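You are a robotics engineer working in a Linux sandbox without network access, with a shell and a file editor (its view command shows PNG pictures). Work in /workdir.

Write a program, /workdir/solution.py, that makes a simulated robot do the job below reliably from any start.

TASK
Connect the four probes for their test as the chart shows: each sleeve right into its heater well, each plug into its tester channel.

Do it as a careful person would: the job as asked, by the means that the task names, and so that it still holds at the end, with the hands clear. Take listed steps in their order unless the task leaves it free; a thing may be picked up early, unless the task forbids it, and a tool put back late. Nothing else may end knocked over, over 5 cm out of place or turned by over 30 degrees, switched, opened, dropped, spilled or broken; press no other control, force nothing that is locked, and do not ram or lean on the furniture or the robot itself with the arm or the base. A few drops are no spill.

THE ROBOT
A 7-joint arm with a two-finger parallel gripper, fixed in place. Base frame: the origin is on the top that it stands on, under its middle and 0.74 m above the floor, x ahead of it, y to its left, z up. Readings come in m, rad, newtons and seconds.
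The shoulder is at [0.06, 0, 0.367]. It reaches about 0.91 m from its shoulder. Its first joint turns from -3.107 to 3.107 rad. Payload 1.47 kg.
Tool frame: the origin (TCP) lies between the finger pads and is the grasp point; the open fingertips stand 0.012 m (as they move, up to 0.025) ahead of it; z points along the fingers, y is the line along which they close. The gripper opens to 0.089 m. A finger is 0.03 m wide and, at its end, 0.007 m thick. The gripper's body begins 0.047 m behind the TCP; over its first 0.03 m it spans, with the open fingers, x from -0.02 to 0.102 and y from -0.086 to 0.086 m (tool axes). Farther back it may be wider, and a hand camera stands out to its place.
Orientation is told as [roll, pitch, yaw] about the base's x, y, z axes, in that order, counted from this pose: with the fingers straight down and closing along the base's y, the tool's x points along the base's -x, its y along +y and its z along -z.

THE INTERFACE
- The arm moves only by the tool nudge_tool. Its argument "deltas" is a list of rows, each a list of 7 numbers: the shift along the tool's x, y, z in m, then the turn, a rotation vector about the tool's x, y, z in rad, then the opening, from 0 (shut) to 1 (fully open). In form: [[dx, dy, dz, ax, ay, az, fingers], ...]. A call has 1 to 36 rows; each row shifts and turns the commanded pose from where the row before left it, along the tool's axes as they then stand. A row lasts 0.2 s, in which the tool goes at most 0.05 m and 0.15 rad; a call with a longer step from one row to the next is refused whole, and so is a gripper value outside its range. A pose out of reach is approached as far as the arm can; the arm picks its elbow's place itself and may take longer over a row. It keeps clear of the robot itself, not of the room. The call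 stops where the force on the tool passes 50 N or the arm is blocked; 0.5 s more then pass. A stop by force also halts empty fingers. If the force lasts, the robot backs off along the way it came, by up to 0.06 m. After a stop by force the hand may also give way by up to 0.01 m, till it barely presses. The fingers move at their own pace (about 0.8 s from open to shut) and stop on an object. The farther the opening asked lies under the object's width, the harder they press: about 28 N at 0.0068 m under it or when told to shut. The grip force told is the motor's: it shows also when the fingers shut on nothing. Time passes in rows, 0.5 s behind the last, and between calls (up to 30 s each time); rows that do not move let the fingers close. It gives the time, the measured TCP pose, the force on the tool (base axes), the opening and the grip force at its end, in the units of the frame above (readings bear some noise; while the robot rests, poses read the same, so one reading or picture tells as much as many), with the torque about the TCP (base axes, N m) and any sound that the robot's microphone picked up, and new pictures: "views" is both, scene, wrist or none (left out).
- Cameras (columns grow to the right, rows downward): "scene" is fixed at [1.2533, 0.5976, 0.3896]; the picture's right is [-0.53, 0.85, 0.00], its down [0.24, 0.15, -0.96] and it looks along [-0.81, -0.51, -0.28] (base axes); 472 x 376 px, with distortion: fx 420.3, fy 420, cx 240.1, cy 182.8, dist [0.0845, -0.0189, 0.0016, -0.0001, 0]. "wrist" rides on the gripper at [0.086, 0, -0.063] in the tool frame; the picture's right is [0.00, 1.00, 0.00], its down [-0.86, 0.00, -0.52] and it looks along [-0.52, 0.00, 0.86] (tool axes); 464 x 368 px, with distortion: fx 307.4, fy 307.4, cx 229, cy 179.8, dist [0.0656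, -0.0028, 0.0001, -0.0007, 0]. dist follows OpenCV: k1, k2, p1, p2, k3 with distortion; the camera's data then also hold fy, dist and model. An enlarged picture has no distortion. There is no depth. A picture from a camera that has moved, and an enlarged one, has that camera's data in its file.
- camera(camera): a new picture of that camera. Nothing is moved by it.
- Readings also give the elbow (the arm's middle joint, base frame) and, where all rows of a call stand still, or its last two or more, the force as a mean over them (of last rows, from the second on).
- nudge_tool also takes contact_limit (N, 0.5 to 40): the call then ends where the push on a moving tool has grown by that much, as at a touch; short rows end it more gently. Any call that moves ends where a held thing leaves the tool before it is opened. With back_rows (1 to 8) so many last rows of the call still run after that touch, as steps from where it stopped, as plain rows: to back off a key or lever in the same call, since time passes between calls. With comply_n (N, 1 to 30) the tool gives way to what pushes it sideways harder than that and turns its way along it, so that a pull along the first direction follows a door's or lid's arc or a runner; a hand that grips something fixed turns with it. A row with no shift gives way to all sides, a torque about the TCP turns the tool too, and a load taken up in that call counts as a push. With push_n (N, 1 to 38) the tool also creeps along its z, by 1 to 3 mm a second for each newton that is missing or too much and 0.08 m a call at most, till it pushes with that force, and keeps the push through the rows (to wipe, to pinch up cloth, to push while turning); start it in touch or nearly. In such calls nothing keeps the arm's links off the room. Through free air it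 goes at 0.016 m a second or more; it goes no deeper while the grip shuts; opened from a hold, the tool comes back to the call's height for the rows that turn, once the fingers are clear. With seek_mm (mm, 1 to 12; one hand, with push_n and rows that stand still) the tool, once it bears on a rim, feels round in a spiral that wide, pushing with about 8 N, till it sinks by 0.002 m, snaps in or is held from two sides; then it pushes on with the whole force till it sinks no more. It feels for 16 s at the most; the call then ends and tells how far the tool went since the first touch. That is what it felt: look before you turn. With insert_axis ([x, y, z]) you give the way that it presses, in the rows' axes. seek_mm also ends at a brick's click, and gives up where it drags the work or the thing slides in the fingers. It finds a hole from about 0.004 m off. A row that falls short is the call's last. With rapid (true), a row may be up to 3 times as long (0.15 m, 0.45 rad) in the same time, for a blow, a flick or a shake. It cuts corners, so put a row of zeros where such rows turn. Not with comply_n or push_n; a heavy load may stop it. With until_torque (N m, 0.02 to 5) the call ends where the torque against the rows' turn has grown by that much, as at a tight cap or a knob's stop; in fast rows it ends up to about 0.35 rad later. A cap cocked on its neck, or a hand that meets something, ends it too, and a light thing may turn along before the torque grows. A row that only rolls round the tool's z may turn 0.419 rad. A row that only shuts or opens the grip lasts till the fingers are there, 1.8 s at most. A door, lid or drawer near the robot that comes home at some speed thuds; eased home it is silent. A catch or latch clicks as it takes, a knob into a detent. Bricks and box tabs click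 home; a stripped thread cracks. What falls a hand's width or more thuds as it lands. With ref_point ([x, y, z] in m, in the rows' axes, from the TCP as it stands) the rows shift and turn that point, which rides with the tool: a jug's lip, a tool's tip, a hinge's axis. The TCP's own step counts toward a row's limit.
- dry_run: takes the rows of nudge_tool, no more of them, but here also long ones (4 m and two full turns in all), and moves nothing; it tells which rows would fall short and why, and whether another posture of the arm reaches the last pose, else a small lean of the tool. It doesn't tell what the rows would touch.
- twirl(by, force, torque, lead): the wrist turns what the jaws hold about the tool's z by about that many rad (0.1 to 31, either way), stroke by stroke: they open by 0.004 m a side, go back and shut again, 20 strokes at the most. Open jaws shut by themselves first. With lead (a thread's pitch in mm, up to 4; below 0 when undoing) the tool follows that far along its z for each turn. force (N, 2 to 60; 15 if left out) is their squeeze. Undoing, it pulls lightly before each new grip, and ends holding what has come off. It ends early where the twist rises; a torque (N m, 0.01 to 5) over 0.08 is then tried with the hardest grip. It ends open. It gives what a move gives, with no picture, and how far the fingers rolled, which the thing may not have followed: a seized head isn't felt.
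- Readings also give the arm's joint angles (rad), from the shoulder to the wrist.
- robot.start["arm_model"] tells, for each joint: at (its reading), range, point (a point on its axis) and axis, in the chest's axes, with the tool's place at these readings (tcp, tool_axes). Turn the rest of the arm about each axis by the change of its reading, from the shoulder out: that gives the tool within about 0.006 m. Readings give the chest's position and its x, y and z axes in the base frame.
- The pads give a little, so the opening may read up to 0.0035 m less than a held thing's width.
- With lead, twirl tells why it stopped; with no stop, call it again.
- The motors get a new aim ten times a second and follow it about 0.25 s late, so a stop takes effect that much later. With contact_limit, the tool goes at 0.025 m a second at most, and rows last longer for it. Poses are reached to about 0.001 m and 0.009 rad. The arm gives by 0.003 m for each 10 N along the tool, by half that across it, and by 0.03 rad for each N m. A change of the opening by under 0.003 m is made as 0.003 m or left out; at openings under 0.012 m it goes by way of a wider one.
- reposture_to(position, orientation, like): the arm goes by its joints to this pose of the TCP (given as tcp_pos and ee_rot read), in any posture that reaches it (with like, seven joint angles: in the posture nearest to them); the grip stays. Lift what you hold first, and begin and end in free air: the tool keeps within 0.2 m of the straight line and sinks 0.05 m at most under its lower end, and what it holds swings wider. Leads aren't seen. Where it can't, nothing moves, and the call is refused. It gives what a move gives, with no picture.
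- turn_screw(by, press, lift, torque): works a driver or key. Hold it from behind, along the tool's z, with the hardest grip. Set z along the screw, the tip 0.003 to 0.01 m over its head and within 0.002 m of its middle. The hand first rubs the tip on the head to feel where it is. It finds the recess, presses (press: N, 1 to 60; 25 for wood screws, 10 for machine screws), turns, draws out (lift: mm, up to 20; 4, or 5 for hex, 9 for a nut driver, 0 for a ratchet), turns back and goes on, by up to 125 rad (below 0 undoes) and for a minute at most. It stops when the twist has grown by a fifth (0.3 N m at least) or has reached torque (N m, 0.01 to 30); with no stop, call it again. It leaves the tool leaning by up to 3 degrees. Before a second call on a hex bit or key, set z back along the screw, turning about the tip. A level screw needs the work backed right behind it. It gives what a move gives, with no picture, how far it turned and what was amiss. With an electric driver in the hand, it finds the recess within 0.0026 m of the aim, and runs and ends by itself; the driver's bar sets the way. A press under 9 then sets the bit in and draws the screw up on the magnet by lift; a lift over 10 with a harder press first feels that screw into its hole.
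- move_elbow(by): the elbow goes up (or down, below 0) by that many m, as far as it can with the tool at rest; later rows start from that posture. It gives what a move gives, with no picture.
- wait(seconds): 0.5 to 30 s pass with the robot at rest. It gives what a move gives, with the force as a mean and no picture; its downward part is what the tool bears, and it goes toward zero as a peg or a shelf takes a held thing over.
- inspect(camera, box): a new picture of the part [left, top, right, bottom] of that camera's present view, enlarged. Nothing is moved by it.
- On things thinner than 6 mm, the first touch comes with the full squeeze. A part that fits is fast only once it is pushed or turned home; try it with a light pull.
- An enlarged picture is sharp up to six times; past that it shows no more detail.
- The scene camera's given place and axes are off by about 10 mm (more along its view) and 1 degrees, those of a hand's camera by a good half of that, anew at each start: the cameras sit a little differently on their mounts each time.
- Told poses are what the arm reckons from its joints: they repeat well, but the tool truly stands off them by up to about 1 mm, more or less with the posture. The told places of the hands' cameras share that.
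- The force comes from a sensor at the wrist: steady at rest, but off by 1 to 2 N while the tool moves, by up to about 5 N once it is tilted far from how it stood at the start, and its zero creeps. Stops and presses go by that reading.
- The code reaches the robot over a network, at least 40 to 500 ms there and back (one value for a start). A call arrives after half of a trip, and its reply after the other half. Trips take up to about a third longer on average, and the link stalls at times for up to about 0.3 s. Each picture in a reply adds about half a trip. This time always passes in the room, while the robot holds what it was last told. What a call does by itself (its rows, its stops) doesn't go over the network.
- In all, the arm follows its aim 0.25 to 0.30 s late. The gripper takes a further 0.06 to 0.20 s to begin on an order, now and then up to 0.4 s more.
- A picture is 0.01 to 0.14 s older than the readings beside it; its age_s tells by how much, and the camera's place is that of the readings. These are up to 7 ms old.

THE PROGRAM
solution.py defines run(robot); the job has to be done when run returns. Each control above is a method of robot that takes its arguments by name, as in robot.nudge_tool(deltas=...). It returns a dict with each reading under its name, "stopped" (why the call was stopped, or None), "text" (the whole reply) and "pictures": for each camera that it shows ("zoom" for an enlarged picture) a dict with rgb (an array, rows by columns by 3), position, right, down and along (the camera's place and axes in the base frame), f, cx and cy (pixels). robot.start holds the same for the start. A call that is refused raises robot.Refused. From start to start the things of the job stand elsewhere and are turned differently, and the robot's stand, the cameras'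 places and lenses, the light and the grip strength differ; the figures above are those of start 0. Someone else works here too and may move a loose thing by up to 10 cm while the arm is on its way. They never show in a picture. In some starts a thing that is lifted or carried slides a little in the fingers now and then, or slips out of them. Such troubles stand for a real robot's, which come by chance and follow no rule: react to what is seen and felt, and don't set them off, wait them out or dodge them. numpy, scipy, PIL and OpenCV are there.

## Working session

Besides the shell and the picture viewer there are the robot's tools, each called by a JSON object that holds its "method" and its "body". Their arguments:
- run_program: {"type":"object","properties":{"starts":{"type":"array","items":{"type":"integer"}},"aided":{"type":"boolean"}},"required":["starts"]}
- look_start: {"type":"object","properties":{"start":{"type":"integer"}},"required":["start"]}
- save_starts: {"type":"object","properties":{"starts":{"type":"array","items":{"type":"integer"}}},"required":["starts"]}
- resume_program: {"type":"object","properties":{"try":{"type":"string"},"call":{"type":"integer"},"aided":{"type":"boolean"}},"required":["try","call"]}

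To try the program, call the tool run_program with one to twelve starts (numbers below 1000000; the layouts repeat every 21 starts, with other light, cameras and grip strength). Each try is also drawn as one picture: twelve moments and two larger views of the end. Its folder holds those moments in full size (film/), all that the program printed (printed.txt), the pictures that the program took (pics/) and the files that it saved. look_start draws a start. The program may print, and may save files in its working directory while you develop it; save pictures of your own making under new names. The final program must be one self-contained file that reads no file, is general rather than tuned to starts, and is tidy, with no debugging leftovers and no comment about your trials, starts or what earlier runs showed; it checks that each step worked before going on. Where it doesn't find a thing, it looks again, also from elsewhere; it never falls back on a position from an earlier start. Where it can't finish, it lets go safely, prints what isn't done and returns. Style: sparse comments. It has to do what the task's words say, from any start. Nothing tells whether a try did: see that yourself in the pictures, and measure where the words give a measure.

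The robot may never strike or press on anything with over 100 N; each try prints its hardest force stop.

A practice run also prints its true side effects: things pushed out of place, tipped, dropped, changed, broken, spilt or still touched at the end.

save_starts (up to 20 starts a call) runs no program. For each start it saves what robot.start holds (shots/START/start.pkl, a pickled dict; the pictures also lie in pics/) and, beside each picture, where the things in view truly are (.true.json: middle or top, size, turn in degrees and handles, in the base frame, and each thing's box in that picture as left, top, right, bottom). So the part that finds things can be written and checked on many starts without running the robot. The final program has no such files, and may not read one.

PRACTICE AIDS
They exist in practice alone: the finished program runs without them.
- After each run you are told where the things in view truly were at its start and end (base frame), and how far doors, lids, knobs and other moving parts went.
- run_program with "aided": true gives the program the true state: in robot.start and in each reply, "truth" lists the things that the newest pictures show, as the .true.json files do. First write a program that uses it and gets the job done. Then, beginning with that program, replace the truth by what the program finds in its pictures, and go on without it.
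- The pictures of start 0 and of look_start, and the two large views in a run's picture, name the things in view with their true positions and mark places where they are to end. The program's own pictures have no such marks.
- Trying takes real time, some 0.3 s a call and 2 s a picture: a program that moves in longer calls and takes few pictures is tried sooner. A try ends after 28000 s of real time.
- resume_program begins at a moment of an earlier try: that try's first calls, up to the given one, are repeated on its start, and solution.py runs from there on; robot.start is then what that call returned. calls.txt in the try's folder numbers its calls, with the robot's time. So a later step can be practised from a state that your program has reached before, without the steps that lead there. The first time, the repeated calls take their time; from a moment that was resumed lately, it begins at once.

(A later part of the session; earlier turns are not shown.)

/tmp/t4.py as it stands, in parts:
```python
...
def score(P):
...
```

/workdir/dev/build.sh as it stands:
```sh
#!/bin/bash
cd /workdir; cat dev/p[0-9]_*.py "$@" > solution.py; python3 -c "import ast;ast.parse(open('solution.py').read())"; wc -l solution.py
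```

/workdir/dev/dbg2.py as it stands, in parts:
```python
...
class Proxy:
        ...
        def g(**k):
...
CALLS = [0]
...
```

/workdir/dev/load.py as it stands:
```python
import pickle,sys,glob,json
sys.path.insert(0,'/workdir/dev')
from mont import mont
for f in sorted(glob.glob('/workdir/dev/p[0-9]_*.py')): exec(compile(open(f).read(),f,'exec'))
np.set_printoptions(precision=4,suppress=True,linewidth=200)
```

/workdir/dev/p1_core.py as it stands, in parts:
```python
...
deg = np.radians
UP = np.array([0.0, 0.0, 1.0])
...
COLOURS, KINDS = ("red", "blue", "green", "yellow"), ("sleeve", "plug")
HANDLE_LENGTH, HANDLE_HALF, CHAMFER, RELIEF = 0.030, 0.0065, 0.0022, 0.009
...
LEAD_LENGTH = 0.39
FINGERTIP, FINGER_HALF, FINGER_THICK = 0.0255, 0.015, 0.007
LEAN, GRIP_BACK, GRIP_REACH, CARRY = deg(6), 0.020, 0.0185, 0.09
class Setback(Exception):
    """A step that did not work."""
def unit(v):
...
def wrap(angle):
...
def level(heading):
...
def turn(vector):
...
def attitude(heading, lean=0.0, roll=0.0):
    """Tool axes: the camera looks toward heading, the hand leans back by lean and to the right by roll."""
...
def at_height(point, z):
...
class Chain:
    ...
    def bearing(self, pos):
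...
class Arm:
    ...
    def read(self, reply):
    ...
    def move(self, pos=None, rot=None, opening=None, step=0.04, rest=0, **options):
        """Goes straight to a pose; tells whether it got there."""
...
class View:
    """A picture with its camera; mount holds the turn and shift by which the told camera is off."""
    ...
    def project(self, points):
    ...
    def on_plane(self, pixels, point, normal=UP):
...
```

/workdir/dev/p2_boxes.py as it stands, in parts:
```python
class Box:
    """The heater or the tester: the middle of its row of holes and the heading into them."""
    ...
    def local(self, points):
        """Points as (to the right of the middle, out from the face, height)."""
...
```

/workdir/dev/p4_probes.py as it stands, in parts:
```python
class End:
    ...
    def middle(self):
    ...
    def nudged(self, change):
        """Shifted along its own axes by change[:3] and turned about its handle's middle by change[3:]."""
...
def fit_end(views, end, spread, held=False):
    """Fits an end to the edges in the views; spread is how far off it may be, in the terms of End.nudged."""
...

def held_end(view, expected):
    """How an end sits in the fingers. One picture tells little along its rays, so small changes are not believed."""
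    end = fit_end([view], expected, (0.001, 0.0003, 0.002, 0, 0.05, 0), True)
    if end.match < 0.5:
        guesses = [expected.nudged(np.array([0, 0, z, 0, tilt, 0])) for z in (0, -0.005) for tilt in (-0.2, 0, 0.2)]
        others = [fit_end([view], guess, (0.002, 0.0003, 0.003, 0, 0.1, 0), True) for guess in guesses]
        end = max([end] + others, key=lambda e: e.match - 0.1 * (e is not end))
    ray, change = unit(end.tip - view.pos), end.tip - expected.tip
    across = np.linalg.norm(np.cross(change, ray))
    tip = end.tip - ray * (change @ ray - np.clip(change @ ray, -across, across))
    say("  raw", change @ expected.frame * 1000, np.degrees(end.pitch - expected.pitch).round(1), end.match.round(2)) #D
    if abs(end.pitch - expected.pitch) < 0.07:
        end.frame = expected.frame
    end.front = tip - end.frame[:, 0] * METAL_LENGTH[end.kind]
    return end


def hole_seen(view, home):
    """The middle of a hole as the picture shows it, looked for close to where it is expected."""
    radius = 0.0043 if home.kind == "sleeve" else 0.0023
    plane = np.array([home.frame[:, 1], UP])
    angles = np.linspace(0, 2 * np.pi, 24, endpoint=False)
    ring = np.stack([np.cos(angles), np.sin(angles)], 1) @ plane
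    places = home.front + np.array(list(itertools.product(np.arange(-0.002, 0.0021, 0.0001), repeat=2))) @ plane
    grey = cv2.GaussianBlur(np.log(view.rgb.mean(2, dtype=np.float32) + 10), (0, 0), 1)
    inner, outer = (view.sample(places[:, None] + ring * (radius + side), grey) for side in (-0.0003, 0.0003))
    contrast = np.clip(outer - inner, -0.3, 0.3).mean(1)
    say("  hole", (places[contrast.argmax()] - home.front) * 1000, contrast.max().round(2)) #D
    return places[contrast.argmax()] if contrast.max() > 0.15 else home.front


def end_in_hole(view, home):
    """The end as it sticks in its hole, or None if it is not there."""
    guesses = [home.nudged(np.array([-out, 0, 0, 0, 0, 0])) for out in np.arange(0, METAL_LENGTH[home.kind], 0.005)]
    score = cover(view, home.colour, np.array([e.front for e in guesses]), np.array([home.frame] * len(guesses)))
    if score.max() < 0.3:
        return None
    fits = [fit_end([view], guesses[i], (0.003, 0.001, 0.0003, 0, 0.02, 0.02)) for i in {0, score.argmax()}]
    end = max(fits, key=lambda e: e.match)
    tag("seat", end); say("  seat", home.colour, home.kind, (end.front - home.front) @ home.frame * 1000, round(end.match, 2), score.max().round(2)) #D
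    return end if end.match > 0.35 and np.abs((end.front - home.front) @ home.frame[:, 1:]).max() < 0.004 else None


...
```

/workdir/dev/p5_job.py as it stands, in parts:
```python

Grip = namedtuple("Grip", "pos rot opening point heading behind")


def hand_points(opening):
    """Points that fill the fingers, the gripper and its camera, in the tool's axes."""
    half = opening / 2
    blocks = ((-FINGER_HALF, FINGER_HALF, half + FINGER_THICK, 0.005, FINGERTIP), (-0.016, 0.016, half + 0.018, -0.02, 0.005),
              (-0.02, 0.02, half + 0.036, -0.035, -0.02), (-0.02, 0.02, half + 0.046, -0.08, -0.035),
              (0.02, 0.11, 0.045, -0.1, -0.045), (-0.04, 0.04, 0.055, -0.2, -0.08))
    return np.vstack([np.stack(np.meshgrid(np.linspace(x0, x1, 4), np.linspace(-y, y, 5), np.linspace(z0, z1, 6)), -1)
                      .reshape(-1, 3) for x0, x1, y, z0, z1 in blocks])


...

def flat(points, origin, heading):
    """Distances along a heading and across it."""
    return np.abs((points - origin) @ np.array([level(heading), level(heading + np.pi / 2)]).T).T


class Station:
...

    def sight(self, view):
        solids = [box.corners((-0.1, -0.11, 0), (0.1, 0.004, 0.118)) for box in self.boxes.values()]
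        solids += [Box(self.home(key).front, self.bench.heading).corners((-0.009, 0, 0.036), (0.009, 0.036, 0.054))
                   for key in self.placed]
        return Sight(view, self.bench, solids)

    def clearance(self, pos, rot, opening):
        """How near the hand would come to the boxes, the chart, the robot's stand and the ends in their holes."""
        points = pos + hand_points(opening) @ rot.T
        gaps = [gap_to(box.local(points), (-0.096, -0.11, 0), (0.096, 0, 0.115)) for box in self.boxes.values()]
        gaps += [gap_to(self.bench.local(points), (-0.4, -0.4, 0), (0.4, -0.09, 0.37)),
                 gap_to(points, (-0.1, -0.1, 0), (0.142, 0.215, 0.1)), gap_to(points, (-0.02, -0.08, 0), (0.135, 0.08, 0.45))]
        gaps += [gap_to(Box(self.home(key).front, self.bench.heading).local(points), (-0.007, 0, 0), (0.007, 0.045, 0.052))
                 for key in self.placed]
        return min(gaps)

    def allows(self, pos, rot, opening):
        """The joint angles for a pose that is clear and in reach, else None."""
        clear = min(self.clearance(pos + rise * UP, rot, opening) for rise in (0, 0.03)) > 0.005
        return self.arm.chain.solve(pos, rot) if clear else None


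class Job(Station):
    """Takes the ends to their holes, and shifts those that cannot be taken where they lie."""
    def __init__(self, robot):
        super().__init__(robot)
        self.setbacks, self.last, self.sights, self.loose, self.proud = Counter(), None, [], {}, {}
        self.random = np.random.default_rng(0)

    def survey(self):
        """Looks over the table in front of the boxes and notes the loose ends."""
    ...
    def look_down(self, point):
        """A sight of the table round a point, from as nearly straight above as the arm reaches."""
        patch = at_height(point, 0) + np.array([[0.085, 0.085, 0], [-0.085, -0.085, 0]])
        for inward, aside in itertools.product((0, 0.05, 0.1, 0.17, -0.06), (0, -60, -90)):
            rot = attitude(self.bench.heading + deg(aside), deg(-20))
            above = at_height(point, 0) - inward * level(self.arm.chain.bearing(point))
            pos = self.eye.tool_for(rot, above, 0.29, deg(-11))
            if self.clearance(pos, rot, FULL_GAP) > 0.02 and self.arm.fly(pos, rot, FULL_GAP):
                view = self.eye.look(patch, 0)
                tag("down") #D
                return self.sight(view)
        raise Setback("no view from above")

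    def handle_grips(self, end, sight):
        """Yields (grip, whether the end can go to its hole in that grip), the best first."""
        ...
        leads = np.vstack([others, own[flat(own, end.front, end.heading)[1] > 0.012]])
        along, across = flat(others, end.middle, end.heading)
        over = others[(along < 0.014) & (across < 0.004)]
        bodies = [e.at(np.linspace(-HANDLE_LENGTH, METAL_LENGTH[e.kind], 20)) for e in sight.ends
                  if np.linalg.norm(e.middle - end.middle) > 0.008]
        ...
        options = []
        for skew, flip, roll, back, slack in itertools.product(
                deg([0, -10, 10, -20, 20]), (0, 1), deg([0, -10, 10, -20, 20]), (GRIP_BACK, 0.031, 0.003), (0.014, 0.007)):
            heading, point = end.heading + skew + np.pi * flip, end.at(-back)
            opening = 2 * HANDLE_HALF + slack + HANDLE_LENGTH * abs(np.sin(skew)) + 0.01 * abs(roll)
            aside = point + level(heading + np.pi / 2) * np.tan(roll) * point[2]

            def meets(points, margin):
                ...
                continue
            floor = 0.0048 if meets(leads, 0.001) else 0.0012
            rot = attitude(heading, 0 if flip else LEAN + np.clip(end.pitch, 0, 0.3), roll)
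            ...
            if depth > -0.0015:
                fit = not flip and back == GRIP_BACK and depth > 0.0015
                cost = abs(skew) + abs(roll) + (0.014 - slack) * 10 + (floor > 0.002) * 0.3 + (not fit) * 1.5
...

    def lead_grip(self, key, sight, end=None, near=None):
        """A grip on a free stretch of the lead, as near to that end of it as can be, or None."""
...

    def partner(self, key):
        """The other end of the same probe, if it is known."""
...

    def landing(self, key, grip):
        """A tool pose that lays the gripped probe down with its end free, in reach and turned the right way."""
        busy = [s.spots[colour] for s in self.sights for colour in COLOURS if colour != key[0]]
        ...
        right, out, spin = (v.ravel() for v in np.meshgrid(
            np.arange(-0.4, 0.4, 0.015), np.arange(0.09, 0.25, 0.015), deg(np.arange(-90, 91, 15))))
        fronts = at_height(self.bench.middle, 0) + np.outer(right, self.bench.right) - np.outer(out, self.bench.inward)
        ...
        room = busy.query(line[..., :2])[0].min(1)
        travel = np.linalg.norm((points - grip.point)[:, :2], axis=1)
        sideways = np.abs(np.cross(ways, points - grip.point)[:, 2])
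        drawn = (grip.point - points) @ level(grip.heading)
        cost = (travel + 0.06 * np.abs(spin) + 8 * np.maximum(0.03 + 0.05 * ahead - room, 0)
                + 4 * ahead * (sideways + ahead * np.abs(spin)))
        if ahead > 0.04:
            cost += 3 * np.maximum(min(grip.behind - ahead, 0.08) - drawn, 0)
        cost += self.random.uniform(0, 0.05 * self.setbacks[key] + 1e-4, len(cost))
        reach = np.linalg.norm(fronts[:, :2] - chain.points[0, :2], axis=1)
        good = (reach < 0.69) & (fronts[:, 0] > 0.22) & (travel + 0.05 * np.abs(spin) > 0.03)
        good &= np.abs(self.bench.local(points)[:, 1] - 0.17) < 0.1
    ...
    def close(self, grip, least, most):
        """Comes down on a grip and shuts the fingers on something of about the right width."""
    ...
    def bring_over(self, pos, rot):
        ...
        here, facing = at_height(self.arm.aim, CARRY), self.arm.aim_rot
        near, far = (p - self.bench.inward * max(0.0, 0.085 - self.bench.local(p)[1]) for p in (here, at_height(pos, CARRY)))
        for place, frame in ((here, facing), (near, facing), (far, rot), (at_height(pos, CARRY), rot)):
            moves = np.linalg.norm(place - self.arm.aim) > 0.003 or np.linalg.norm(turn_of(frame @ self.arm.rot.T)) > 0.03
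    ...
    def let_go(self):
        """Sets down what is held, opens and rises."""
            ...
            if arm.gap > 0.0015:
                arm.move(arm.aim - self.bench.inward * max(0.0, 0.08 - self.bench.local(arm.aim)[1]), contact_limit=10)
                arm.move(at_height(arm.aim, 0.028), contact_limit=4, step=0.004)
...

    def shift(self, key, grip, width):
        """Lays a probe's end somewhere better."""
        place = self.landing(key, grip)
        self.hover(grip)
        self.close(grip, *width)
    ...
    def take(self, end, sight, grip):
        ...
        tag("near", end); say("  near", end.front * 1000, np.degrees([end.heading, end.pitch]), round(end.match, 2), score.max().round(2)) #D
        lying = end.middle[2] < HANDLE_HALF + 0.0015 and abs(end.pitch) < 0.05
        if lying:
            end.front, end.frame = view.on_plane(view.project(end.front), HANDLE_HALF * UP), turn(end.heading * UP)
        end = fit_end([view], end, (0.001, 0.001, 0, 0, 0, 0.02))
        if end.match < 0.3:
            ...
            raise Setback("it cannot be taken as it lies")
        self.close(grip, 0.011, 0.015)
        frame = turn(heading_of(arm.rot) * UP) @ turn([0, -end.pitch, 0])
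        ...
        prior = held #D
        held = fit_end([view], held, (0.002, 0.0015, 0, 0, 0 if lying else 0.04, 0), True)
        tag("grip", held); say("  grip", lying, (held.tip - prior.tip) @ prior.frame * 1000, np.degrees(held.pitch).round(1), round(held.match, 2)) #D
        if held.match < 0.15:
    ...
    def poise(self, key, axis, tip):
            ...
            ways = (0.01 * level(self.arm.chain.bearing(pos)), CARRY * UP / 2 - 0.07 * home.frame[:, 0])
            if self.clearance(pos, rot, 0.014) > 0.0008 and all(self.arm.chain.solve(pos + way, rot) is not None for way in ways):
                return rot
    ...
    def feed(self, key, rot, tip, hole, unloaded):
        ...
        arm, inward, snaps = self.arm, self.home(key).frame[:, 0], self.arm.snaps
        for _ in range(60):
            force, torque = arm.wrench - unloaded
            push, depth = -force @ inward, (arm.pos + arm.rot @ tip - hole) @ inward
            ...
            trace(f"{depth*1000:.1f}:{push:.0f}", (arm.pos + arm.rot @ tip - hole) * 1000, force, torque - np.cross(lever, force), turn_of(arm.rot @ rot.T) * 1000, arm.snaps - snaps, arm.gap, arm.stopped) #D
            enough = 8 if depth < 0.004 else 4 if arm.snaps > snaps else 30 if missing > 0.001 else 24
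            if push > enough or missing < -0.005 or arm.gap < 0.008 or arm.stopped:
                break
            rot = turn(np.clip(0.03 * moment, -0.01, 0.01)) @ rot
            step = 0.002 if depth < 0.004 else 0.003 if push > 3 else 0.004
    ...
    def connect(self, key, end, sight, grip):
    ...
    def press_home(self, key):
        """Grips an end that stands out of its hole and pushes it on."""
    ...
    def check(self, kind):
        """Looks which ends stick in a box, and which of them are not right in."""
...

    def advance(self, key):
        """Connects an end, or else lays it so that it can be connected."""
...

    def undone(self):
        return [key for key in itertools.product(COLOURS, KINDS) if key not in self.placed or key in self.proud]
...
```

```bash
cd /workdir; python3 - <<'EOF'
s=open('dev/p4_probes.py').read()
a=s.index('def held_end'); b=s.index('def hole_seen')
s=s[:a]+'''def held_end(view, expected):
    """How an end sits in the fingers. One picture tells little along its rays, so a shift along them is doubted."""
    guesses = [expected.nudged(np.array([0, 0, z, 0, tilt, 0])) for z in (0, -0.005) for tilt in deg(range(-24, 25, 4))]
    fits = [fit_end([view], guess, (0.001, 0.0004, 0.002, 0, 0.025, 0), True) for guess in guesses]
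    end = max(fits, key=lambda e: e.score - 0.1 * abs(e.pitch - expected.pitch) - 5 * np.linalg.norm(e.middle - expected.middle))
    ray, change = unit(end.middle - view.pos), end.middle - expected.middle
    bound = np.linalg.norm(np.cross(change, ray)) + 0.0005
    say("  raw", change @ expected.frame * 1000, np.degrees(end.pitch - expected.pitch).round(1), end.match.round(2), end.score.round(2)) #D
    end.front = end.front - ray * (change @ ray - np.clip(change @ ray, -bound, bound))
    return end


'''+s[b:]
open('dev/p4_probes.py','w').write(s)

s=open('dev/p5_job.py').read()
def rep(a,b,n=1):
    global s
    assert s.count(a)>=1,a
    s=s.replace(a,b)
rep('''    blocks = ((-FINGER_HALF, FINGER_HALF, half + FINGER_THICK, 0.005, FINGERTIP), (-0.016, 0.016, half + 0.018, -0.02, 0.005),
              (-0.02, 0.02, half + 0.036, -0.035, -0.02), (-0.02, 0.02, half + 0.046, -0.08, -0.035),
''','''    blocks = ((-0.014, 0.014, half + FINGER_THICK, 0.005, FINGERTIP), (-0.016, 0.016, half + 0.018, -0.02, 0.005),
              (-0.019, 0.019, half + 0.036, -0.044, -0.02), (-0.019, 0.019, half + 0.0505, -0.08, -0.044),
''')
rep('''    def clearance(self, pos, rot, opening):''','''    def clearance(self, pos, rot, opening, own=None):''')
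rep('''                 for key in self.placed]
        return min(gaps)''','''                 for key in self.placed - {own}]
        return min(gaps)''')
rep("for rise in (0, 0.03)) > 0.005","for rise in (0, 0.03)) > 0.003")
rep("self.clearance(pos, rot, 0.014) > 0.0008","self.clearance(pos, rot, 0.014, key) > 0.0008")
rep('''self.setbacks, self.last, self.sights, self.loose, self.proud = Counter(), None, [], {}, {}
''','''self.sights, self.loose, self.proud = [], {}, {}
        self.setbacks, self.last, self.missed = Counter(), None, []
''')
rep('''        """A sight of the table round a point, from as nearly straight above as the arm reaches."""''',
'''        """A sight of the table round a point, from as nearly straight above as the arm reaches, or None."""''')
rep('''        for inward, aside in itertools.product((0, 0.05, 0.1, 0.17, -0.06), (0, -60, -90)):
            rot = attitude(self.bench.heading + deg(aside), deg(-20))
            above = at_height(point, 0) - inward * level(self.arm.chain.bearing(point))
''','''        for inward, aside in itertools.product((0, 0.05, 0.1, 0.17, -0.06), (0, -60, -90)):
            rot = attitude(self.bench.heading + deg(aside), deg(-20))
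            above = self.clear_of_boxes(at_height(point, 0), 0.06) - inward * level(self.arm.chain.bearing(point))
''')
rep('''        raise Setback("no view from above")
''','''        return None
''')
rep('''    def sight(self, view):''','''    def clear_of_boxes(self, point, distance):
        return point - self.bench.inward * max(0.0, distance - self.bench.local(point)[1])

    def sight(self, view):''')
rep("deg([0, -10, 10, -20, 20]), (0, 1), deg([0, -10, 10, -20, 20]), (GRIP_BACK, 0.031, 0.003), (0.014, 0.007)):",
    "deg([0, -10, 10, -20, 20]), (0, 1), deg([0, -10, 10, -18, 18, -24, 24]), (GRIP_BACK, 0.031, 0.003), (0.014, 0.007)):")
rep("+ HANDLE_LENGTH * abs(np.sin(skew)) + 0.01 * abs(roll)","+ HANDLE_LENGTH * abs(np.sin(skew)) + 0.005 * abs(roll)")
rep("floor = 0.0048 if meets(leads, 0.001) else 0.0012","floor = 0.0048 if meets(leads, 0.001) else 0.0012 - 0.003 * abs(roll)")
rep('''fit = not flip and back == GRIP_BACK and depth > 0.0015''','''fit = not flip and back == GRIP_BACK and depth > 0.0015 and abs(roll) < deg(12)''')
a=s.index('    def lead_grip('); b=s.index('    def partner(')
s=s[:a]+'''    def lead_grip(self, key, sight, near=None):
        """A grip on a free stretch of the lead that lies on the table, as near to that end as can be, or None."""
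        points, end, other = sight.leads[key[0]], self.loose.get(key, [None])[0], self.partner(key)
        good = np.ones(len(points), bool) if near is None else apart(points, near) < 0.07
        for point in self.missed[-3:]:
            good &= apart(points, point) > 0.025
        if other and (other.colour, other.kind) in self.placed:
            good &= apart(points, other.front) > 0.14
        if not good.any():
            return None
        origin = end.front if end else other.front if other else points[0]
        behind = apart(points, origin) if end else LEAD_LENGTH + 0.07 - apart(points, origin)
        others = np.vstack([spots for colour, spots in sight.spots.items() if colour != key[0]])
        rank = np.abs(behind - 0.06) + self.random.uniform(0, 0.02 * self.setbacks[key] + 1e-4, len(points))
        for i in np.flatnonzero(good)[np.argsort(rank[good])][::2]:
            stretch = points[apart(points, points[i]) < 0.014]
            point = stretch.mean(0)
            way = np.linalg.svd(stretch - point, full_matrices=False)[2][0]
            way *= np.sign(way @ (origin - point if end else point - origin)) or 1
            heading = np.arctan2(way[1], way[0])
            own = sight.spots[key[0]]
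            along, across = flat(np.vstack([others, own[flat(own, point, heading)[1] > 0.0065]]), point, heading)
            if len(stretch) < 15 or ((along < FINGER_HALF + 0.002) & (across < 0.017)).any():
                continue
            for flip in (0, 1):
                pos, rot = at_height(point, FINGERTIP - 0.001), attitude(heading + np.pi * flip)
                joints = self.allows(pos, rot, 0.022 if near is None else 0.016)
                if joints is not None and abs(joints[6]) < 2.4:
                    return Grip(pos, rot, 0.016, point, heading, behind[i])
        return None

'''+s[b:]
rep('''def flat(points''','''def apart(points, point):
    return np.linalg.norm((points - point)[..., :2], axis=-1)


def flat(points''')
rep('''    def landing(self, key, grip):
        """A tool pose that lays the gripped probe down with its end free, in reach and turned the right way."""''',
'''    def landing(self, key, grip, towed):
        """A tool pose that lays the gripped probe down with its end free, in reach and turned the right way.

        A towed end, far along the lead, is also drawn some way toward the grip.
        """''')
rep('''        drawn = (grip.point - points) @ level(grip.heading)
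''','')
rep('''        if ahead > 0.04:
            cost += 3 * np.maximum(min(grip.behind - ahead, 0.08) - drawn, 0)
''','''        if towed:
            distance = apart(grip.point, towed.front)
            cost += 3 * np.maximum(min(distance - 0.12, 0.08) + distance - apart(points, towed.front), 0)
            cost += 2 * np.maximum(0.15 - self.bench.local(points)[:, 1], 0) * (distance > 0.15)
''')
rep("travel = np.linalg.norm((points - grip.point)[:, :2], axis=1)","travel = apart(points, grip.point)")
rep('''        reach = np.linalg.norm(fronts[:, :2] - chain.points[0, :2], axis=1)
        good = (reach < 0.69) &''','''        good = (apart(fronts, chain.points[0]) < 0.69) &''')
rep("np.arange(0.09, 0.25, 0.015)","np.arange(0.1, 0.26, 0.015)")
rep('''        near, far = (p - self.bench.inward * max(0.0, 0.085 - self.bench.local(p)[1]) for p in (here, at_height(pos, CARRY)))
''','''        near, far = self.clear_of_boxes(here, 0.09), self.clear_of_boxes(at_height(pos, CARRY), 0.09)
''')
rep("arm.move(arm.aim - self.bench.inward * max(0.0, 0.08 - self.bench.local(arm.aim)[1]), contact_limit=10)","arm.move(self.clear_of_boxes(arm.aim, 0.08), contact_limit=10)")
rep('''    def shift(self, key, grip, width):
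        """Lays a probe's end somewhere better."""
        place = self.landing(key, grip)
''','''    def shift(self, key, grip, width, towed=None):
        """Lays a probe's end somewhere better."""
        place = self.landing(key, grip, towed)
''')
rep('''        lying = end.middle[2] < HANDLE_HALF + 0.0015 and abs(end.pitch) < 0.05
        if lying:
            end.front, end.frame = view.on_plane(view.project(end.front), HANDLE_HALF * UP), turn(end.heading * UP)
''','''        if abs(end.pitch) < 0.11:
            height = end.middle[2] if end.middle[2] > HANDLE_HALF + 0.0027 else HANDLE_HALF
            end.front, end.frame = view.on_plane(view.project(end.front), height * UP), turn(end.heading * UP)
''')
rep("(0.002, 0.0015, 0, 0, 0 if lying else 0.04, 0), True)","(0.001, 0.001, 0, 0, 0, 0), True)")
rep('say("  grip", lying, ','say("  grip", ')
rep("rot = turn(np.clip(0.03 * moment, -0.01, 0.01)) @ rot","rot = turn(np.clip(0.08 * moment, -0.015, 0.015)) @ rot")
rep("30 if missing > 0.001 else 24","28 if missing > 0.001 else 22")
a=s.index('    def advance('); b=s.index('    def undone(')
s=s[:a]+'''    def close_look(self, key):
        """An end seen from above, the best grip on its handle, whether that is fit for its hole, and the sight."""
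        end = self.loose.get(key, [None])[0]
        sight = end and apart(end.middle, self.arm.chain.points[0]) < 0.76 and self.look_down(end.middle)
        near = [e for e in sight.ends if e.colour == key[0] and apart(e.middle, end.middle) < 0.06] if sight else []
        if not near:
            if sight and self.setbacks[key] % 2 == 0:
                raise Setback("it is no longer where it was")
            return None, None, False, None
        end = min(near, key=lambda e: e.kind != key[1])
        if (key[0], end.kind) in self.placed:
            end.kind = key[1]
        grip, fit = next(self.handle_grips(end, sight), (None, False))
        say("  above", key, end.kind, end.front[:2] * 1000, round(np.degrees(end.heading)), round(end.match, 2), grip and (grip.pos[2].round(4), round(grip.opening, 3), grip.behind, np.degrees(wrap(grip.heading - end.heading)).round(), grip.rot[2, 1].round(2)), fit) #D
        return end, grip, fit, sight

    def due(self, key):
        """A probe's sleeve goes in before its plug, unless that keeps failing."""
        sleeve = key[0], "sleeve"
        return key == sleeve or sleeve in self.placed or self.setbacks[sleeve] > 8

    def advance(self, key):
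        """Connects an end, or else lays it better: by its handle, its lead or the probe's other end."""
        tries, other = self.setbacks[key], (key[0], KINDS[key[1] == "sleeve"])
        end, grip, fit, sight = self.close_look(key)
        if fit and self.due((key[0], end.kind)) and tries % 4 != 3:
            return self.connect((key[0], end.kind), end, sight, grip)
        if grip and tries % 8 != 7:
            return self.shift((key[0], end.kind), grip, HANDLE_GAP)
        towed = self.loose.get(key, [None])[0]
        grip = min(filter(None, (self.lead_grip(key, s) for s in self.sights)), key=lambda g: g.behind, default=None)
        sight = grip and self.look_down(grip.point)
        grip = sight and self.lead_grip(key, sight, grip.point)
        if grip:
            say("  lead", grip.point, np.degrees(grip.heading).round(), grip.behind.round(3)) #D
            self.missed.append(grip.point)
            self.shift(key, grip, LEAD_GAP, towed)
            return self.missed.pop()
        end, grip, _, _ = self.close_look(other)
        if grip is None:
            raise Setback("no part of the probe can be gripped")
        self.shift((key[0], end.kind), grip, HANDLE_GAP, towed)

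    def urgency(self, key):
        """Lower for the ends to take first: those close to the boxes, which connected leads would hang over."""
        begun = any(k[0] == key[0] for k in self.placed)
        cost = 0.15 * self.setbacks[key] - 0.6 * begun - 0.2 * (key == self.last)
        if key not in self.loose:
            return cost + 0.6 + 2 * (not self.due(key))
        right, out, _ = self.bench.local(self.loose[key][0].middle)
        ready = next(self.handle_grips(*self.loose[key]), (None, False))[1] and self.due(key)
        if out < 0.075 and (abs(right) < 0.25 or self.due(key)) and not ready:
            return cost - 1.0 + out
        nearest = min(self.bench.local(end.middle)[1] for k, (end, _) in self.loose.items() if k[0] == key[0])
        return cost + nearest + 0.04 * (not ready) + 2 * (not self.due(key))

    def step(self):
        """Brings one end nearer to being connected, and looks at the box afterward."""
        proud = [key for key in self.proud if self.setbacks[key] < 4 or len(self.placed) == len(self.wiring)]
        if not proud:
            self.survey()
        key = proud[0] if proud else min((key for key in self.wiring if key not in self.placed), key=self.urgency)
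        say(f"== {self.arm.reply['time']:.0f}s", *key, self.setbacks[key], "PROUD" if proud else "", "call", CALLS[0]) #D
        before, failed = set(self.placed), False
        try:
            self.press_home(key) if proud else self.advance(key)
        except Setback as setback:
            say("  SETBACK", setback) #D
            failed = True
        self.let_go()
        for kind in KINDS:
            if kind == key[1] and (failed or proud) or any(k[1] == kind for k in self.placed - before):
                self.check(kind)
        self.setbacks[key] += failed or key == self.last and key in self.undone()
        self.last = key

'''+s[b:]
rep("self.close(grip, 0.011, 0.015)","self.close(grip, 0.011, 0.015)")
rep("for _ in range(60):\n            self.step()","for _ in range(32):\n            self.step()")
s=s.replace('''Grip = namedtuple("Grip", "pos rot opening point heading behind")
''','''Grip = namedtuple("Grip", "pos rot opening point heading behind")
HANDLE_GAP, LEAD_GAP = (0.005, 0.019), (0.0015, 0.0075)
''')
open('dev/p5_job.py','w').write(s)
EOF
dev/build.sh dev/dbg2.py
cat > dev/sum.sh <<'EOF'
#!/bin/bash
# compact log of one run
grep -v "^  down\|^  gap\|  seat\|^  raw\|^  hole\|  near \|  grip \|  poise \|^rms\|^chart" $1/log.txt | sed 's/ [-0-9.:]* *[-0-9.: ]*  feed/ feed/; s/above ([^)]*)/above/; s/room \([0-9.]\{5\}\)[0-9]* behind \([0-9.]\{1,5\}\)[0-9]*/room \1 behind \2/' | cut -c1-${2:-170}
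EOF
cat > dev/brief.py <<'EOF'
import sys,glob,re
for r in sorted(glob.glob(sys.argv[1]+'_*'),key=lambda r:int(r.split('start')[1])):
    out=[]
    try: T=open(r+'/log.txt').read()
    except Exception: print(r,'no log'); continue
    for blk in T.split('== ')[1:]:
        h=blk.split(); k=h[1][0]+h[2][0]; ev=''
        if 'PROUD' in blk.split('\n')[0]: ev+='P'
        if '  lead ' in blk: ev+='L'
        elif 'landing' in blk: ev+='H'
        for m in re.findall(r'feed \[.*?\] (snap|NOSNAP)',blk): ev+='+' if m=='snap' else '-'
        if 'seek' in blk: ev+='s'
        if blk.count('  poise ')>1: ev+='r'*(blk.count('  poise ')-1)
        if 'LOST' in blk: ev+='!LOST'
        if 'HEARD' in blk: ev+='!'+re.search(r'HEARD heard: (.*)',blk).group(1)[:12]
        if 'STOP' in blk: ev+='!STOP'
        m=re.search(r'SETBACK (.*)',blk)
        if m: ev+='('+' '.join(m.group(1).split()[-3:])+')'
        out.append(k+ev)
    print(r.split('start')[1]+':',' '.join(out),'|',' '.join(T.strip().split('\n')[-1].split()[:2]))
EOF
chmod +x dev/sum.sh; python3 dev/brief.py runs/015 | cut -c1-300; cat > /tmp/t.py <<'EOF'
exec(open('/workdir/dev/load.py').read())
def say(*a): print(*a)
def tag(*a): pass
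import time
for st,pics in ((3,(13,14)),(0,(15,16))):
    L=pickle.load(open(f'runs/015_start{st}/log.pkl','rb'))
    class R: start=pickle.load(open(f'shots/{st}/start.pkl','rb'))
    j=Job(R); j.boxes={k:Box(*v) for k,v in L[0]['boxes'].items()}; j.eye.mount[:]=L[20]['mount']
    j.bench=Box((j.boxes["sleeve"].middle+j.boxes["plug"].middle)/2,j.boxes["sleeve"].heading); j.wiring=L[0]['wiring']
    V=lambda i:View(L[i]['P'],L[i]['mount'])
    j.sights=[j.sight(V(i)) for i in pics]
    for s in j.sights:
        for e in s.ends: j.loose.setdefault((e.colour,e.kind),(e,s))
    for k in j.loose:
        t=time.time(); u=j.urgency(k); g,fit=next(j.handle_grips(*j.loose[k]),(None,0)); lg=[j.lead_grip(k,s) for s in j.sights]
        print(k,j.bench.local(j.loose[k][0].middle)[:2].round(3),round(u,2),g and (g.rot[2,1].round(2),g.behind),fit,[x.behind.round(2) for x in lg if x],round(time.time()-t,1))
EOF
python3 /tmp/t.py
```

```text
1369 solution.py
0: gs(view from above) gs(view from above) gs(view from above) ysL ys-+s ypL(lead is caught) ypL(close on it) ypL(close on it) ypL(close on it) ypL(close on it) ypL(close on it) ypL(close on it) ypL(close on it) ypL(close on it) rsL rs- rsP(it is held) rsP(it is held) rsP(it is held) rp+ bs+ bp+ ypL
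1: gsL gsH gs+ gp+ ysL ys+ ypH yp+ rs+ rp--s rpP(it is held) rpP(it is held) rpP(it is held) rpP(it is held) bsL bs+ bp+ rpP(it is held) rpP(it is held) rpP(it is held) rpP(it is held) rpP(it is held) rpP(it is held) rpP(it is held) rpP(it is held) rpP(it is held) rpP(it is held) rpP(it is held) rpP
2: gs+ gp+ rs+ rp+ ysL ys+ yp+ bs+ bp+ | END 621.0
3: gs(is in reach) gs(is in reach) gs(is in reach) ys+ yp+ bs+ bp+ rsL rs+r rp+ gs(is in reach) gs(is in reach) gs(is in reach) gs(is in reach) gs(is in reach) gs(is in reach) gs(is in reach) gs(is in reach) gpH gp+ gs(is in reach) gs(is in reach) gs(is in reach) gs(is in reach) gs(is in reach) gs(i
('red', 'plug') [0.147 0.131] 2.17 (np.float64(0.0), 0.02) True [np.float64(0.13), np.float64(0.14)] 0.1
('blue', 'plug') [0.283 0.163] 2.2 (np.float64(0.0), 0.02) True [np.float64(0.06), np.float64(0.08)] 0.1
('green', 'plug') [0.158 0.047] -0.95 (np.float64(-0.31), 0.02) False [] 1.3
('yellow', 'plug') [0.288 0.112] 2.15 (np.float64(0.0), 0.02) True [np.float64(0.06), np.float64(0.09)] 0.1
('red', 'sleeve') [-0.271  0.163] 0.17 None 0 [np.float64(0.18), np.float64(0.1)] 3.1
('green', 'sleeve') [-0.261  0.056] -0.94 None 0 [] 2.8
('blue', 'sleeve') [-0.131  0.23 ] 0.16 (np.float64(0.0), 0.02) True [np.float64(0.06), np.float64(0.06)] 0.1
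('yellow', 'sleeve') [-0.121  0.188] 0.11 (np.float64(0.0), 0.02) True [np.float64(0.06), np.float64(0.06)] 0.1
('red', 'plug') [0.276 0.186] 2.12 (np.float64(0.0), 0.02) True [np.float64(0.06), np.float64(0.13)] 0.1
('green', 'plug') [0.142 0.067] -0.93 (np.float64(0.0), 0.003) False [] 0.8
('blue', 'plug') [0.284 0.225] 2.22 (np.float64(0.0), 0.02) True [np.float64(0.06), np.float64(0.15)] 0.1
('yellow', 'plug') [0.073 0.036] -0.96 None 0 [np.float64(0.27)] 0.5
('green', 'sleeve') [-0.273  0.009] -0.99 (np.float64(0.0), 0.031) False [] 1.0
('blue', 'sleeve') [-0.133  0.179] 0.18 (np.float64(0.0), 0.02) True [np.float64(0.06), np.float64(0.06)] 0.1
('red', 'sleeve') [-0.129  0.079] 0.12 (np.float64(0.0), 0.02) False [np.float64(0.06), np.float64(0.06)] 0.1
('yellow', 'sleeve') [-0.336  0.119] 0.08 None 0 [np.float64(0.09)] 2.2
```

```bash
cd /workdir; ls; ls runs | tail -5; wc -l dev/p*.py dev/dbg2.py; cat dev/build.sh; cat dev/p1_core.py
```

```text
dev
pics
runs
shots
solution.py
start0
015_start0
015_start1
015_start2
015_start3
016_start1
  289 dev/p1_core.py
  105 dev/p2_boxes.py
   77 dev/p3_chart.py
  237 dev/p4_probes.py
  607 dev/p5_job.py
   54 dev/dbg2.py
 1369 total
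#!/bin/bash
cd /workdir; cat dev/p[0-9]_*.py "$@" > solution.py; python3 -c "import ast;ast.parse(open('solution.py').read())"; wc -l solution.py
"""Connects four probes between a heater block and a tester, as their chart shows."""
import itertools
from collections import Counter, namedtuple

import cv2
import numpy as np
from scipy import ndimage
from scipy.optimize import least_squares
from scipy.spatial import cKDTree
from scipy.spatial.transform import Rotation

deg = np.radians
UP = np.array([0.0, 0.0, 1.0])
FINGERS_DOWN = np.diag([-1.0, 1.0, -1.0])
FULL_GAP, CRUISE = 0.089, 0.16
HOLE_PITCH, HOLE_Z = 0.04, 0.045
COLOURS, KINDS = ("red", "blue", "green", "yellow"), ("sleeve", "plug")
HANDLE_LENGTH, HANDLE_HALF, CHAMFER, RELIEF = 0.030, 0.0065, 0.0022, 0.009
METAL_LENGTH = {"sleeve": 0.032, "plug": 0.0137}
METAL_RADIUS = {"sleeve": 0.00375, "plug": 0.0016}
LEAD_LENGTH = 0.39
FINGERTIP, FINGER_HALF, FINGER_THICK = 0.0255, 0.015, 0.007
LEAN, GRIP_BACK, GRIP_REACH, CARRY = deg(6), 0.020, 0.0185, 0.09


class Setback(Exception):
    """A step that did not work."""


def unit(v):
    return v / np.linalg.norm(v)


def wrap(angle):
    return (angle + np.pi) % (2 * np.pi) - np.pi


def level(heading):
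    return np.array([np.cos(heading), np.sin(heading), 0.0])


def turn(vector):
    return cv2.Rodrigues(np.asarray(vector, float))[0]


def turn_of(matrix):
    return Rotation.from_matrix(matrix).as_rotvec()


def attitude(heading, lean=0.0, roll=0.0):
    """Tool axes: the camera looks toward heading, the hand leans back by lean and to the right by roll."""
    return turn([0, 0, heading]) @ turn([roll, 0, 0]) @ turn([0, -lean, 0]) @ FINGERS_DOWN


def heading_of(rot):
    return np.arctan2(-rot[0, 1], rot[1, 1])


def at_height(point, z):
    return np.array([point[0], point[1], z])


class Chain:
    """Kinematics of the arm."""

    def __init__(self, start):
        model, chest = start["arm_model"], np.array(start["chest position"])
        self.zero, self.range = np.array(model["at"]), np.array(model["range"])
        self.points, self.axes = np.array(model["point"]) + chest, np.array(model["axis"])
        self.tcp, self.frame = np.array(model["tcp"]) + chest, np.array(model["tool_axes"]).T

    def forward(self, joints):
        rot, shift, points, axes = np.eye(3), np.zeros(3), [], []
        for point, axis, angle in zip(self.points, self.axes, joints - self.zero):
            points.append(rot @ point + shift)
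            axes.append(rot @ axis)
            rot = rot @ turn(axis * angle)
            shift = points[-1] - rot @ point
        tcp, axes = rot @ self.tcp + shift, np.array(axes)
        return tcp, rot @ self.frame, np.vstack([np.cross(axes, tcp - np.array(points)).T, axes.T])

    def bearing(self, pos):
        return np.arctan2(pos[1] - self.points[0, 1], pos[0] - self.points[0, 0])

    def solve(self, pos, rot):
        """Joint angles with the elbow up, or None where the pose is not comfortably reached."""
        bearing = self.bearing(pos)
        joints = np.array([bearing, 0.5, 0.0, 2.0, 0.0, 0.8, wrap(bearing - np.pi - heading_of(rot))])
        free = [0, 1, 3, 4, 5, 6]
        for _ in range(25):
            tcp, frame, jac = self.forward(joints)
            error = np.r_[pos - tcp, cv2.Rodrigues(rot @ frame.T)[0].ravel()]
            if np.abs(error).max() < 5e-4:
                inside = (joints > self.range[:, 0] + 0.06) & (joints < self.range[:, 1] - 0.06)
                return joints if inside.all() and joints[3] > 0.62 else None
            jac = jac[:, free]
            step = np.linalg.solve(jac.T @ jac + 1e-4 * np.eye(6), jac.T @ error)
            joints[free] += step * min(1.0, 0.5 / np.abs(step).max())
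        return None


class Arm:
    """Absolute moves on top of the relative rows."""

    def __init__(self, robot):
        self.robot, self.chain, self.snaps = robot, Chain(robot.start), 0
        self.read(robot.start)
        self.aim, self.aim_rot, self.opening = self.pos, self.rot, self.gap

    def read(self, reply):
        self.reply = reply #D
        self.pos = np.array(reply["tcp_pos"])
        self.rot = Rotation.from_euler("xyz", reply["ee_rot"]).as_matrix() @ FINGERS_DOWN
        self.gap, self.joints = reply["finger_gap"], np.array(reply["joint angles"])
        self.wrench = np.array([reply["contact_force"], reply["torque"]])
        self.stopped = reply["stopped"]
        self.snaps += "snap" in reply["text"]

    def rows(self, pos, rot, step):
        shift, spin = pos - self.aim, turn_of(self.aim_rot.T @ rot)
        count = int(max(1, np.ceil(np.linalg.norm(shift) / step), np.ceil(np.linalg.norm(spin) / 0.13)))
        fingers = min(1.0, self.opening / FULL_GAP)
        frames = [self.aim_rot @ turn(spin * i / count) for i in range(count)]
        return [[float(v) for v in (*(frame.T @ shift / count), *(spin / count), fingers)] for frame in frames]

    def move(self, pos=None, rot=None, opening=None, step=0.04, rest=0, **options):
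        """Goes straight to a pose; tells whether it got there."""
        pos = self.aim if pos is None else np.array(pos, float)
        rot = self.aim_rot if rot is None else rot
        self.opening = self.opening if opening is None else opening
        rows = self.rows(pos, rot, step)
        rows += [[0.0] * 6 + rows[-1][6:]] * rest
        options = {name: value for name, value in options.items() if value is not None}
        for i in range(0, len(rows), 36):
            self.read(self.robot.nudge_tool(deltas=rows[i:i + 36], **options))
            if self.stopped:
                break
        there = (not self.stopped and "push_n" not in options and np.linalg.norm(self.pos - pos) < 0.004
                 and np.linalg.norm(turn_of(self.rot @ rot.T)) < 0.03)
        if not there:
            pos, rot = self.pos, self.rot
        elif rest:
            pos, rot = (pos + self.pos) / 2, turn(turn_of(self.rot @ rot.T) / 2) @ rot
        self.aim, self.aim_rot = pos, rot
        return there

    def give(self, shift, spin=np.zeros(3), lever=np.zeros(3)):
        """A small step in contact, turning about the point at lever from the TCP."""
        self.move(self.aim + shift + lever - turn(spin) @ lever, turn(spin) @ self.aim_rot, step=0.003, rest=1)

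    def repose(self, pos, rot):
        """Goes through free air to a pose, in the posture with the elbow up."""
        joints = self.chain.solve(pos, rot)
        if joints is None:
            return False
        angles = Rotation.from_matrix(rot @ FINGERS_DOWN).as_euler("xyz")
        try:
            self.read(self.robot.reposture_to(position=[float(v) for v in pos], orientation=angles.tolist(),
                                              like=joints.tolist()))
        except self.robot.Refused:
            return False
        self.aim, self.aim_rot = self.pos, self.rot
        return np.linalg.norm(self.pos - pos) < 0.01

    def spin_to(self, pos, rot, joints):
        """The change of heading to that pose on the way that the last joint's range allows."""
        rough = self.chain.bearing(pos) - joints[6] - self.chain.bearing(self.aim) + self.joints[6]
        return rough + wrap(heading_of(rot) - heading_of(self.aim_rot) - rough)

    def sweep(self, pos, rot, **options):
        """Like move, but turns the long way round where it has to."""
        joints = self.chain.solve(pos, rot)
        spin = 0.0 if joints is None else self.spin_to(pos, rot, joints)
        if abs(spin) > 2.5:
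            self.move((self.aim + pos) / 2, turn([0, 0, spin / 2]) @ self.aim_rot, **options)
        return self.move(pos, rot, **options)

    def fly(self, pos, rot, opening=None):
        """Takes the empty hand over the things to a pose; tells whether it got there."""
        joints = self.chain.solve(pos, rot)
        if joints is None:
            return False
        if self.aim[2] < CRUISE - 0.01:
            self.move(at_height(self.aim, CRUISE))
        over = at_height(pos, max(pos[2], CRUISE))
        there = self.sweep(over, rot, opening=opening, step=0.048)
        if not there or np.abs(self.joints - joints)[[0, 2, 6]].max() > 0.4:
            self.repose(over, rot)
        return self.move(pos, rot, rest=1)


class View:
    """A picture with its camera; mount holds the turn and shift by which the told camera is off."""

    def __init__(self, picture, mount):
        self.rgb, self.mount = np.ascontiguousarray(picture["rgb"]), mount
        self.height, self.width = self.rgb.shape[:2]
        self.told_pos = np.array(picture["position"], float)
        u, _, v = np.linalg.svd(np.array([picture["right"], picture["down"], picture["along"]], float))
        self.told_axes = u @ v
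        self.focal = np.array([picture["f"], picture.get("fy", picture["f"])])
        self.middle = np.array([picture["cx"], picture["cy"]])
        self.dist = np.array(picture.get("dist", np.zeros(5)), float)

    @property
    def pose(self):
        return self.pos, self.axes.T

    @property
    def pos(self):
        return self.told_pos + self.mount[3:] @ self.told_axes

    @property
    def axes(self):
        return turn(self.mount[:3]) @ self.told_axes

    def bend(self, xy):
        k1, k2, p1, p2, k3 = self.dist
        x, y = xy[..., 0], xy[..., 1]
        r2 = np.minimum(x * x + y * y, 2.0)
        gain = 1 + r2 * (k1 + r2 * (k2 + r2 * k3))
        return np.stack([x * gain + 2 * p1 * x * y + p2 * (r2 + 2 * x * x),
                         y * gain + p1 * (r2 + 2 * y * y) + 2 * p2 * x * y], -1)

    def project(self, points):
        local = (np.asarray(points) - self.pos) @ self.axes.T
        return self.bend(local[..., :2] / np.maximum(local[..., 2:], 1e-3)) * self.focal + self.middle

    def rays(self, pixels):
        bent = (np.asarray(pixels, float) - self.middle) / self.focal
        xy = bent
        for _ in range(6):
            xy = xy + bent - self.bend(xy)
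        return np.concatenate([xy, np.ones_like(xy[..., :1])], -1) @ self.axes

    def on_plane(self, pixels, point, normal=UP):
        rays = self.rays(pixels)
        return self.pos + rays * (((point - self.pos) @ normal) / (rays @ normal))[..., None]

    def scale(self, point):
        return self.focal[0] / ((point - self.pos) @ self.axes[2])

    def inside(self, pixels, margin=0):
        return ((pixels >= margin) & (pixels <= [self.width - 1 - margin, self.height - 1 - margin])).all(-1)

    def sample(self, points, image=None):
        return lookup(self.rgb if image is None else image, self.project(points))


def lookup(image, pixels):
    grid = np.asarray(pixels, np.float32)
    flat = grid if grid.ndim == 3 else grid.reshape(1, -1, 2)
    values = cv2.remap(image, flat[..., 0], flat[..., 1], cv2.INTER_LINEAR, borderMode=cv2.BORDER_CONSTANT)
    return values.reshape(grid.shape[:-1] + image.shape[2:])


class Eye:
    """The wrist camera."""

    def __init__(self, robot, arm):
        self.robot, self.arm, self.mount = robot, arm, np.zeros(6)
        self.plain = View(robot.start["pictures"]["wrist"], self.mount)
        self.offset = arm.rot.T @ (self.plain.told_pos - arm.pos)
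        self.tilt = self.plain.told_axes @ arm.rot

    def foresee(self, pos, rot):
        """The camera as it would stand with the tool at that pose."""
        self.plain.told_pos, self.plain.told_axes = pos + rot @ self.offset, self.tilt @ rot.T
        return self.plain

    def tool_for(self, rot, target, distance, row=0.0):
        """Tool position that shows target at that distance, row radians below the picture's middle."""
        axes = self.tilt @ rot.T
        return target - distance * (np.cos(row) * axes[2] + np.sin(row) * axes[1]) - rot @ self.offset

    def look(self, points=None, margin=10):
        """A picture, enlarged around the points if there are any."""
        if points is None:
            return View(self.robot.camera(camera="wrist")["pictures"]["wrist"], self.mount)
        plain = self.foresee(self.arm.pos, self.arm.rot)
        pixels, size = plain.project(points).reshape(-1, 2), np.array([plain.width, plain.height])
        low, high = pixels.min(0) - margin, pixels.max(0) + margin
        span = size * np.clip(((high - low) / size).max(), 1 / 6, 1)
        if span[0] > 0.85 * size[0]:
            return self.look()
        corner = np.clip((low + high - span) / 2, 0, size - span)
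        box = [int(round(v)) for v in (*corner, *(corner + span))]
        return View(self.robot.inspect(camera="wrist", box=box)["pictures"]["zoom"], self.mount)
```

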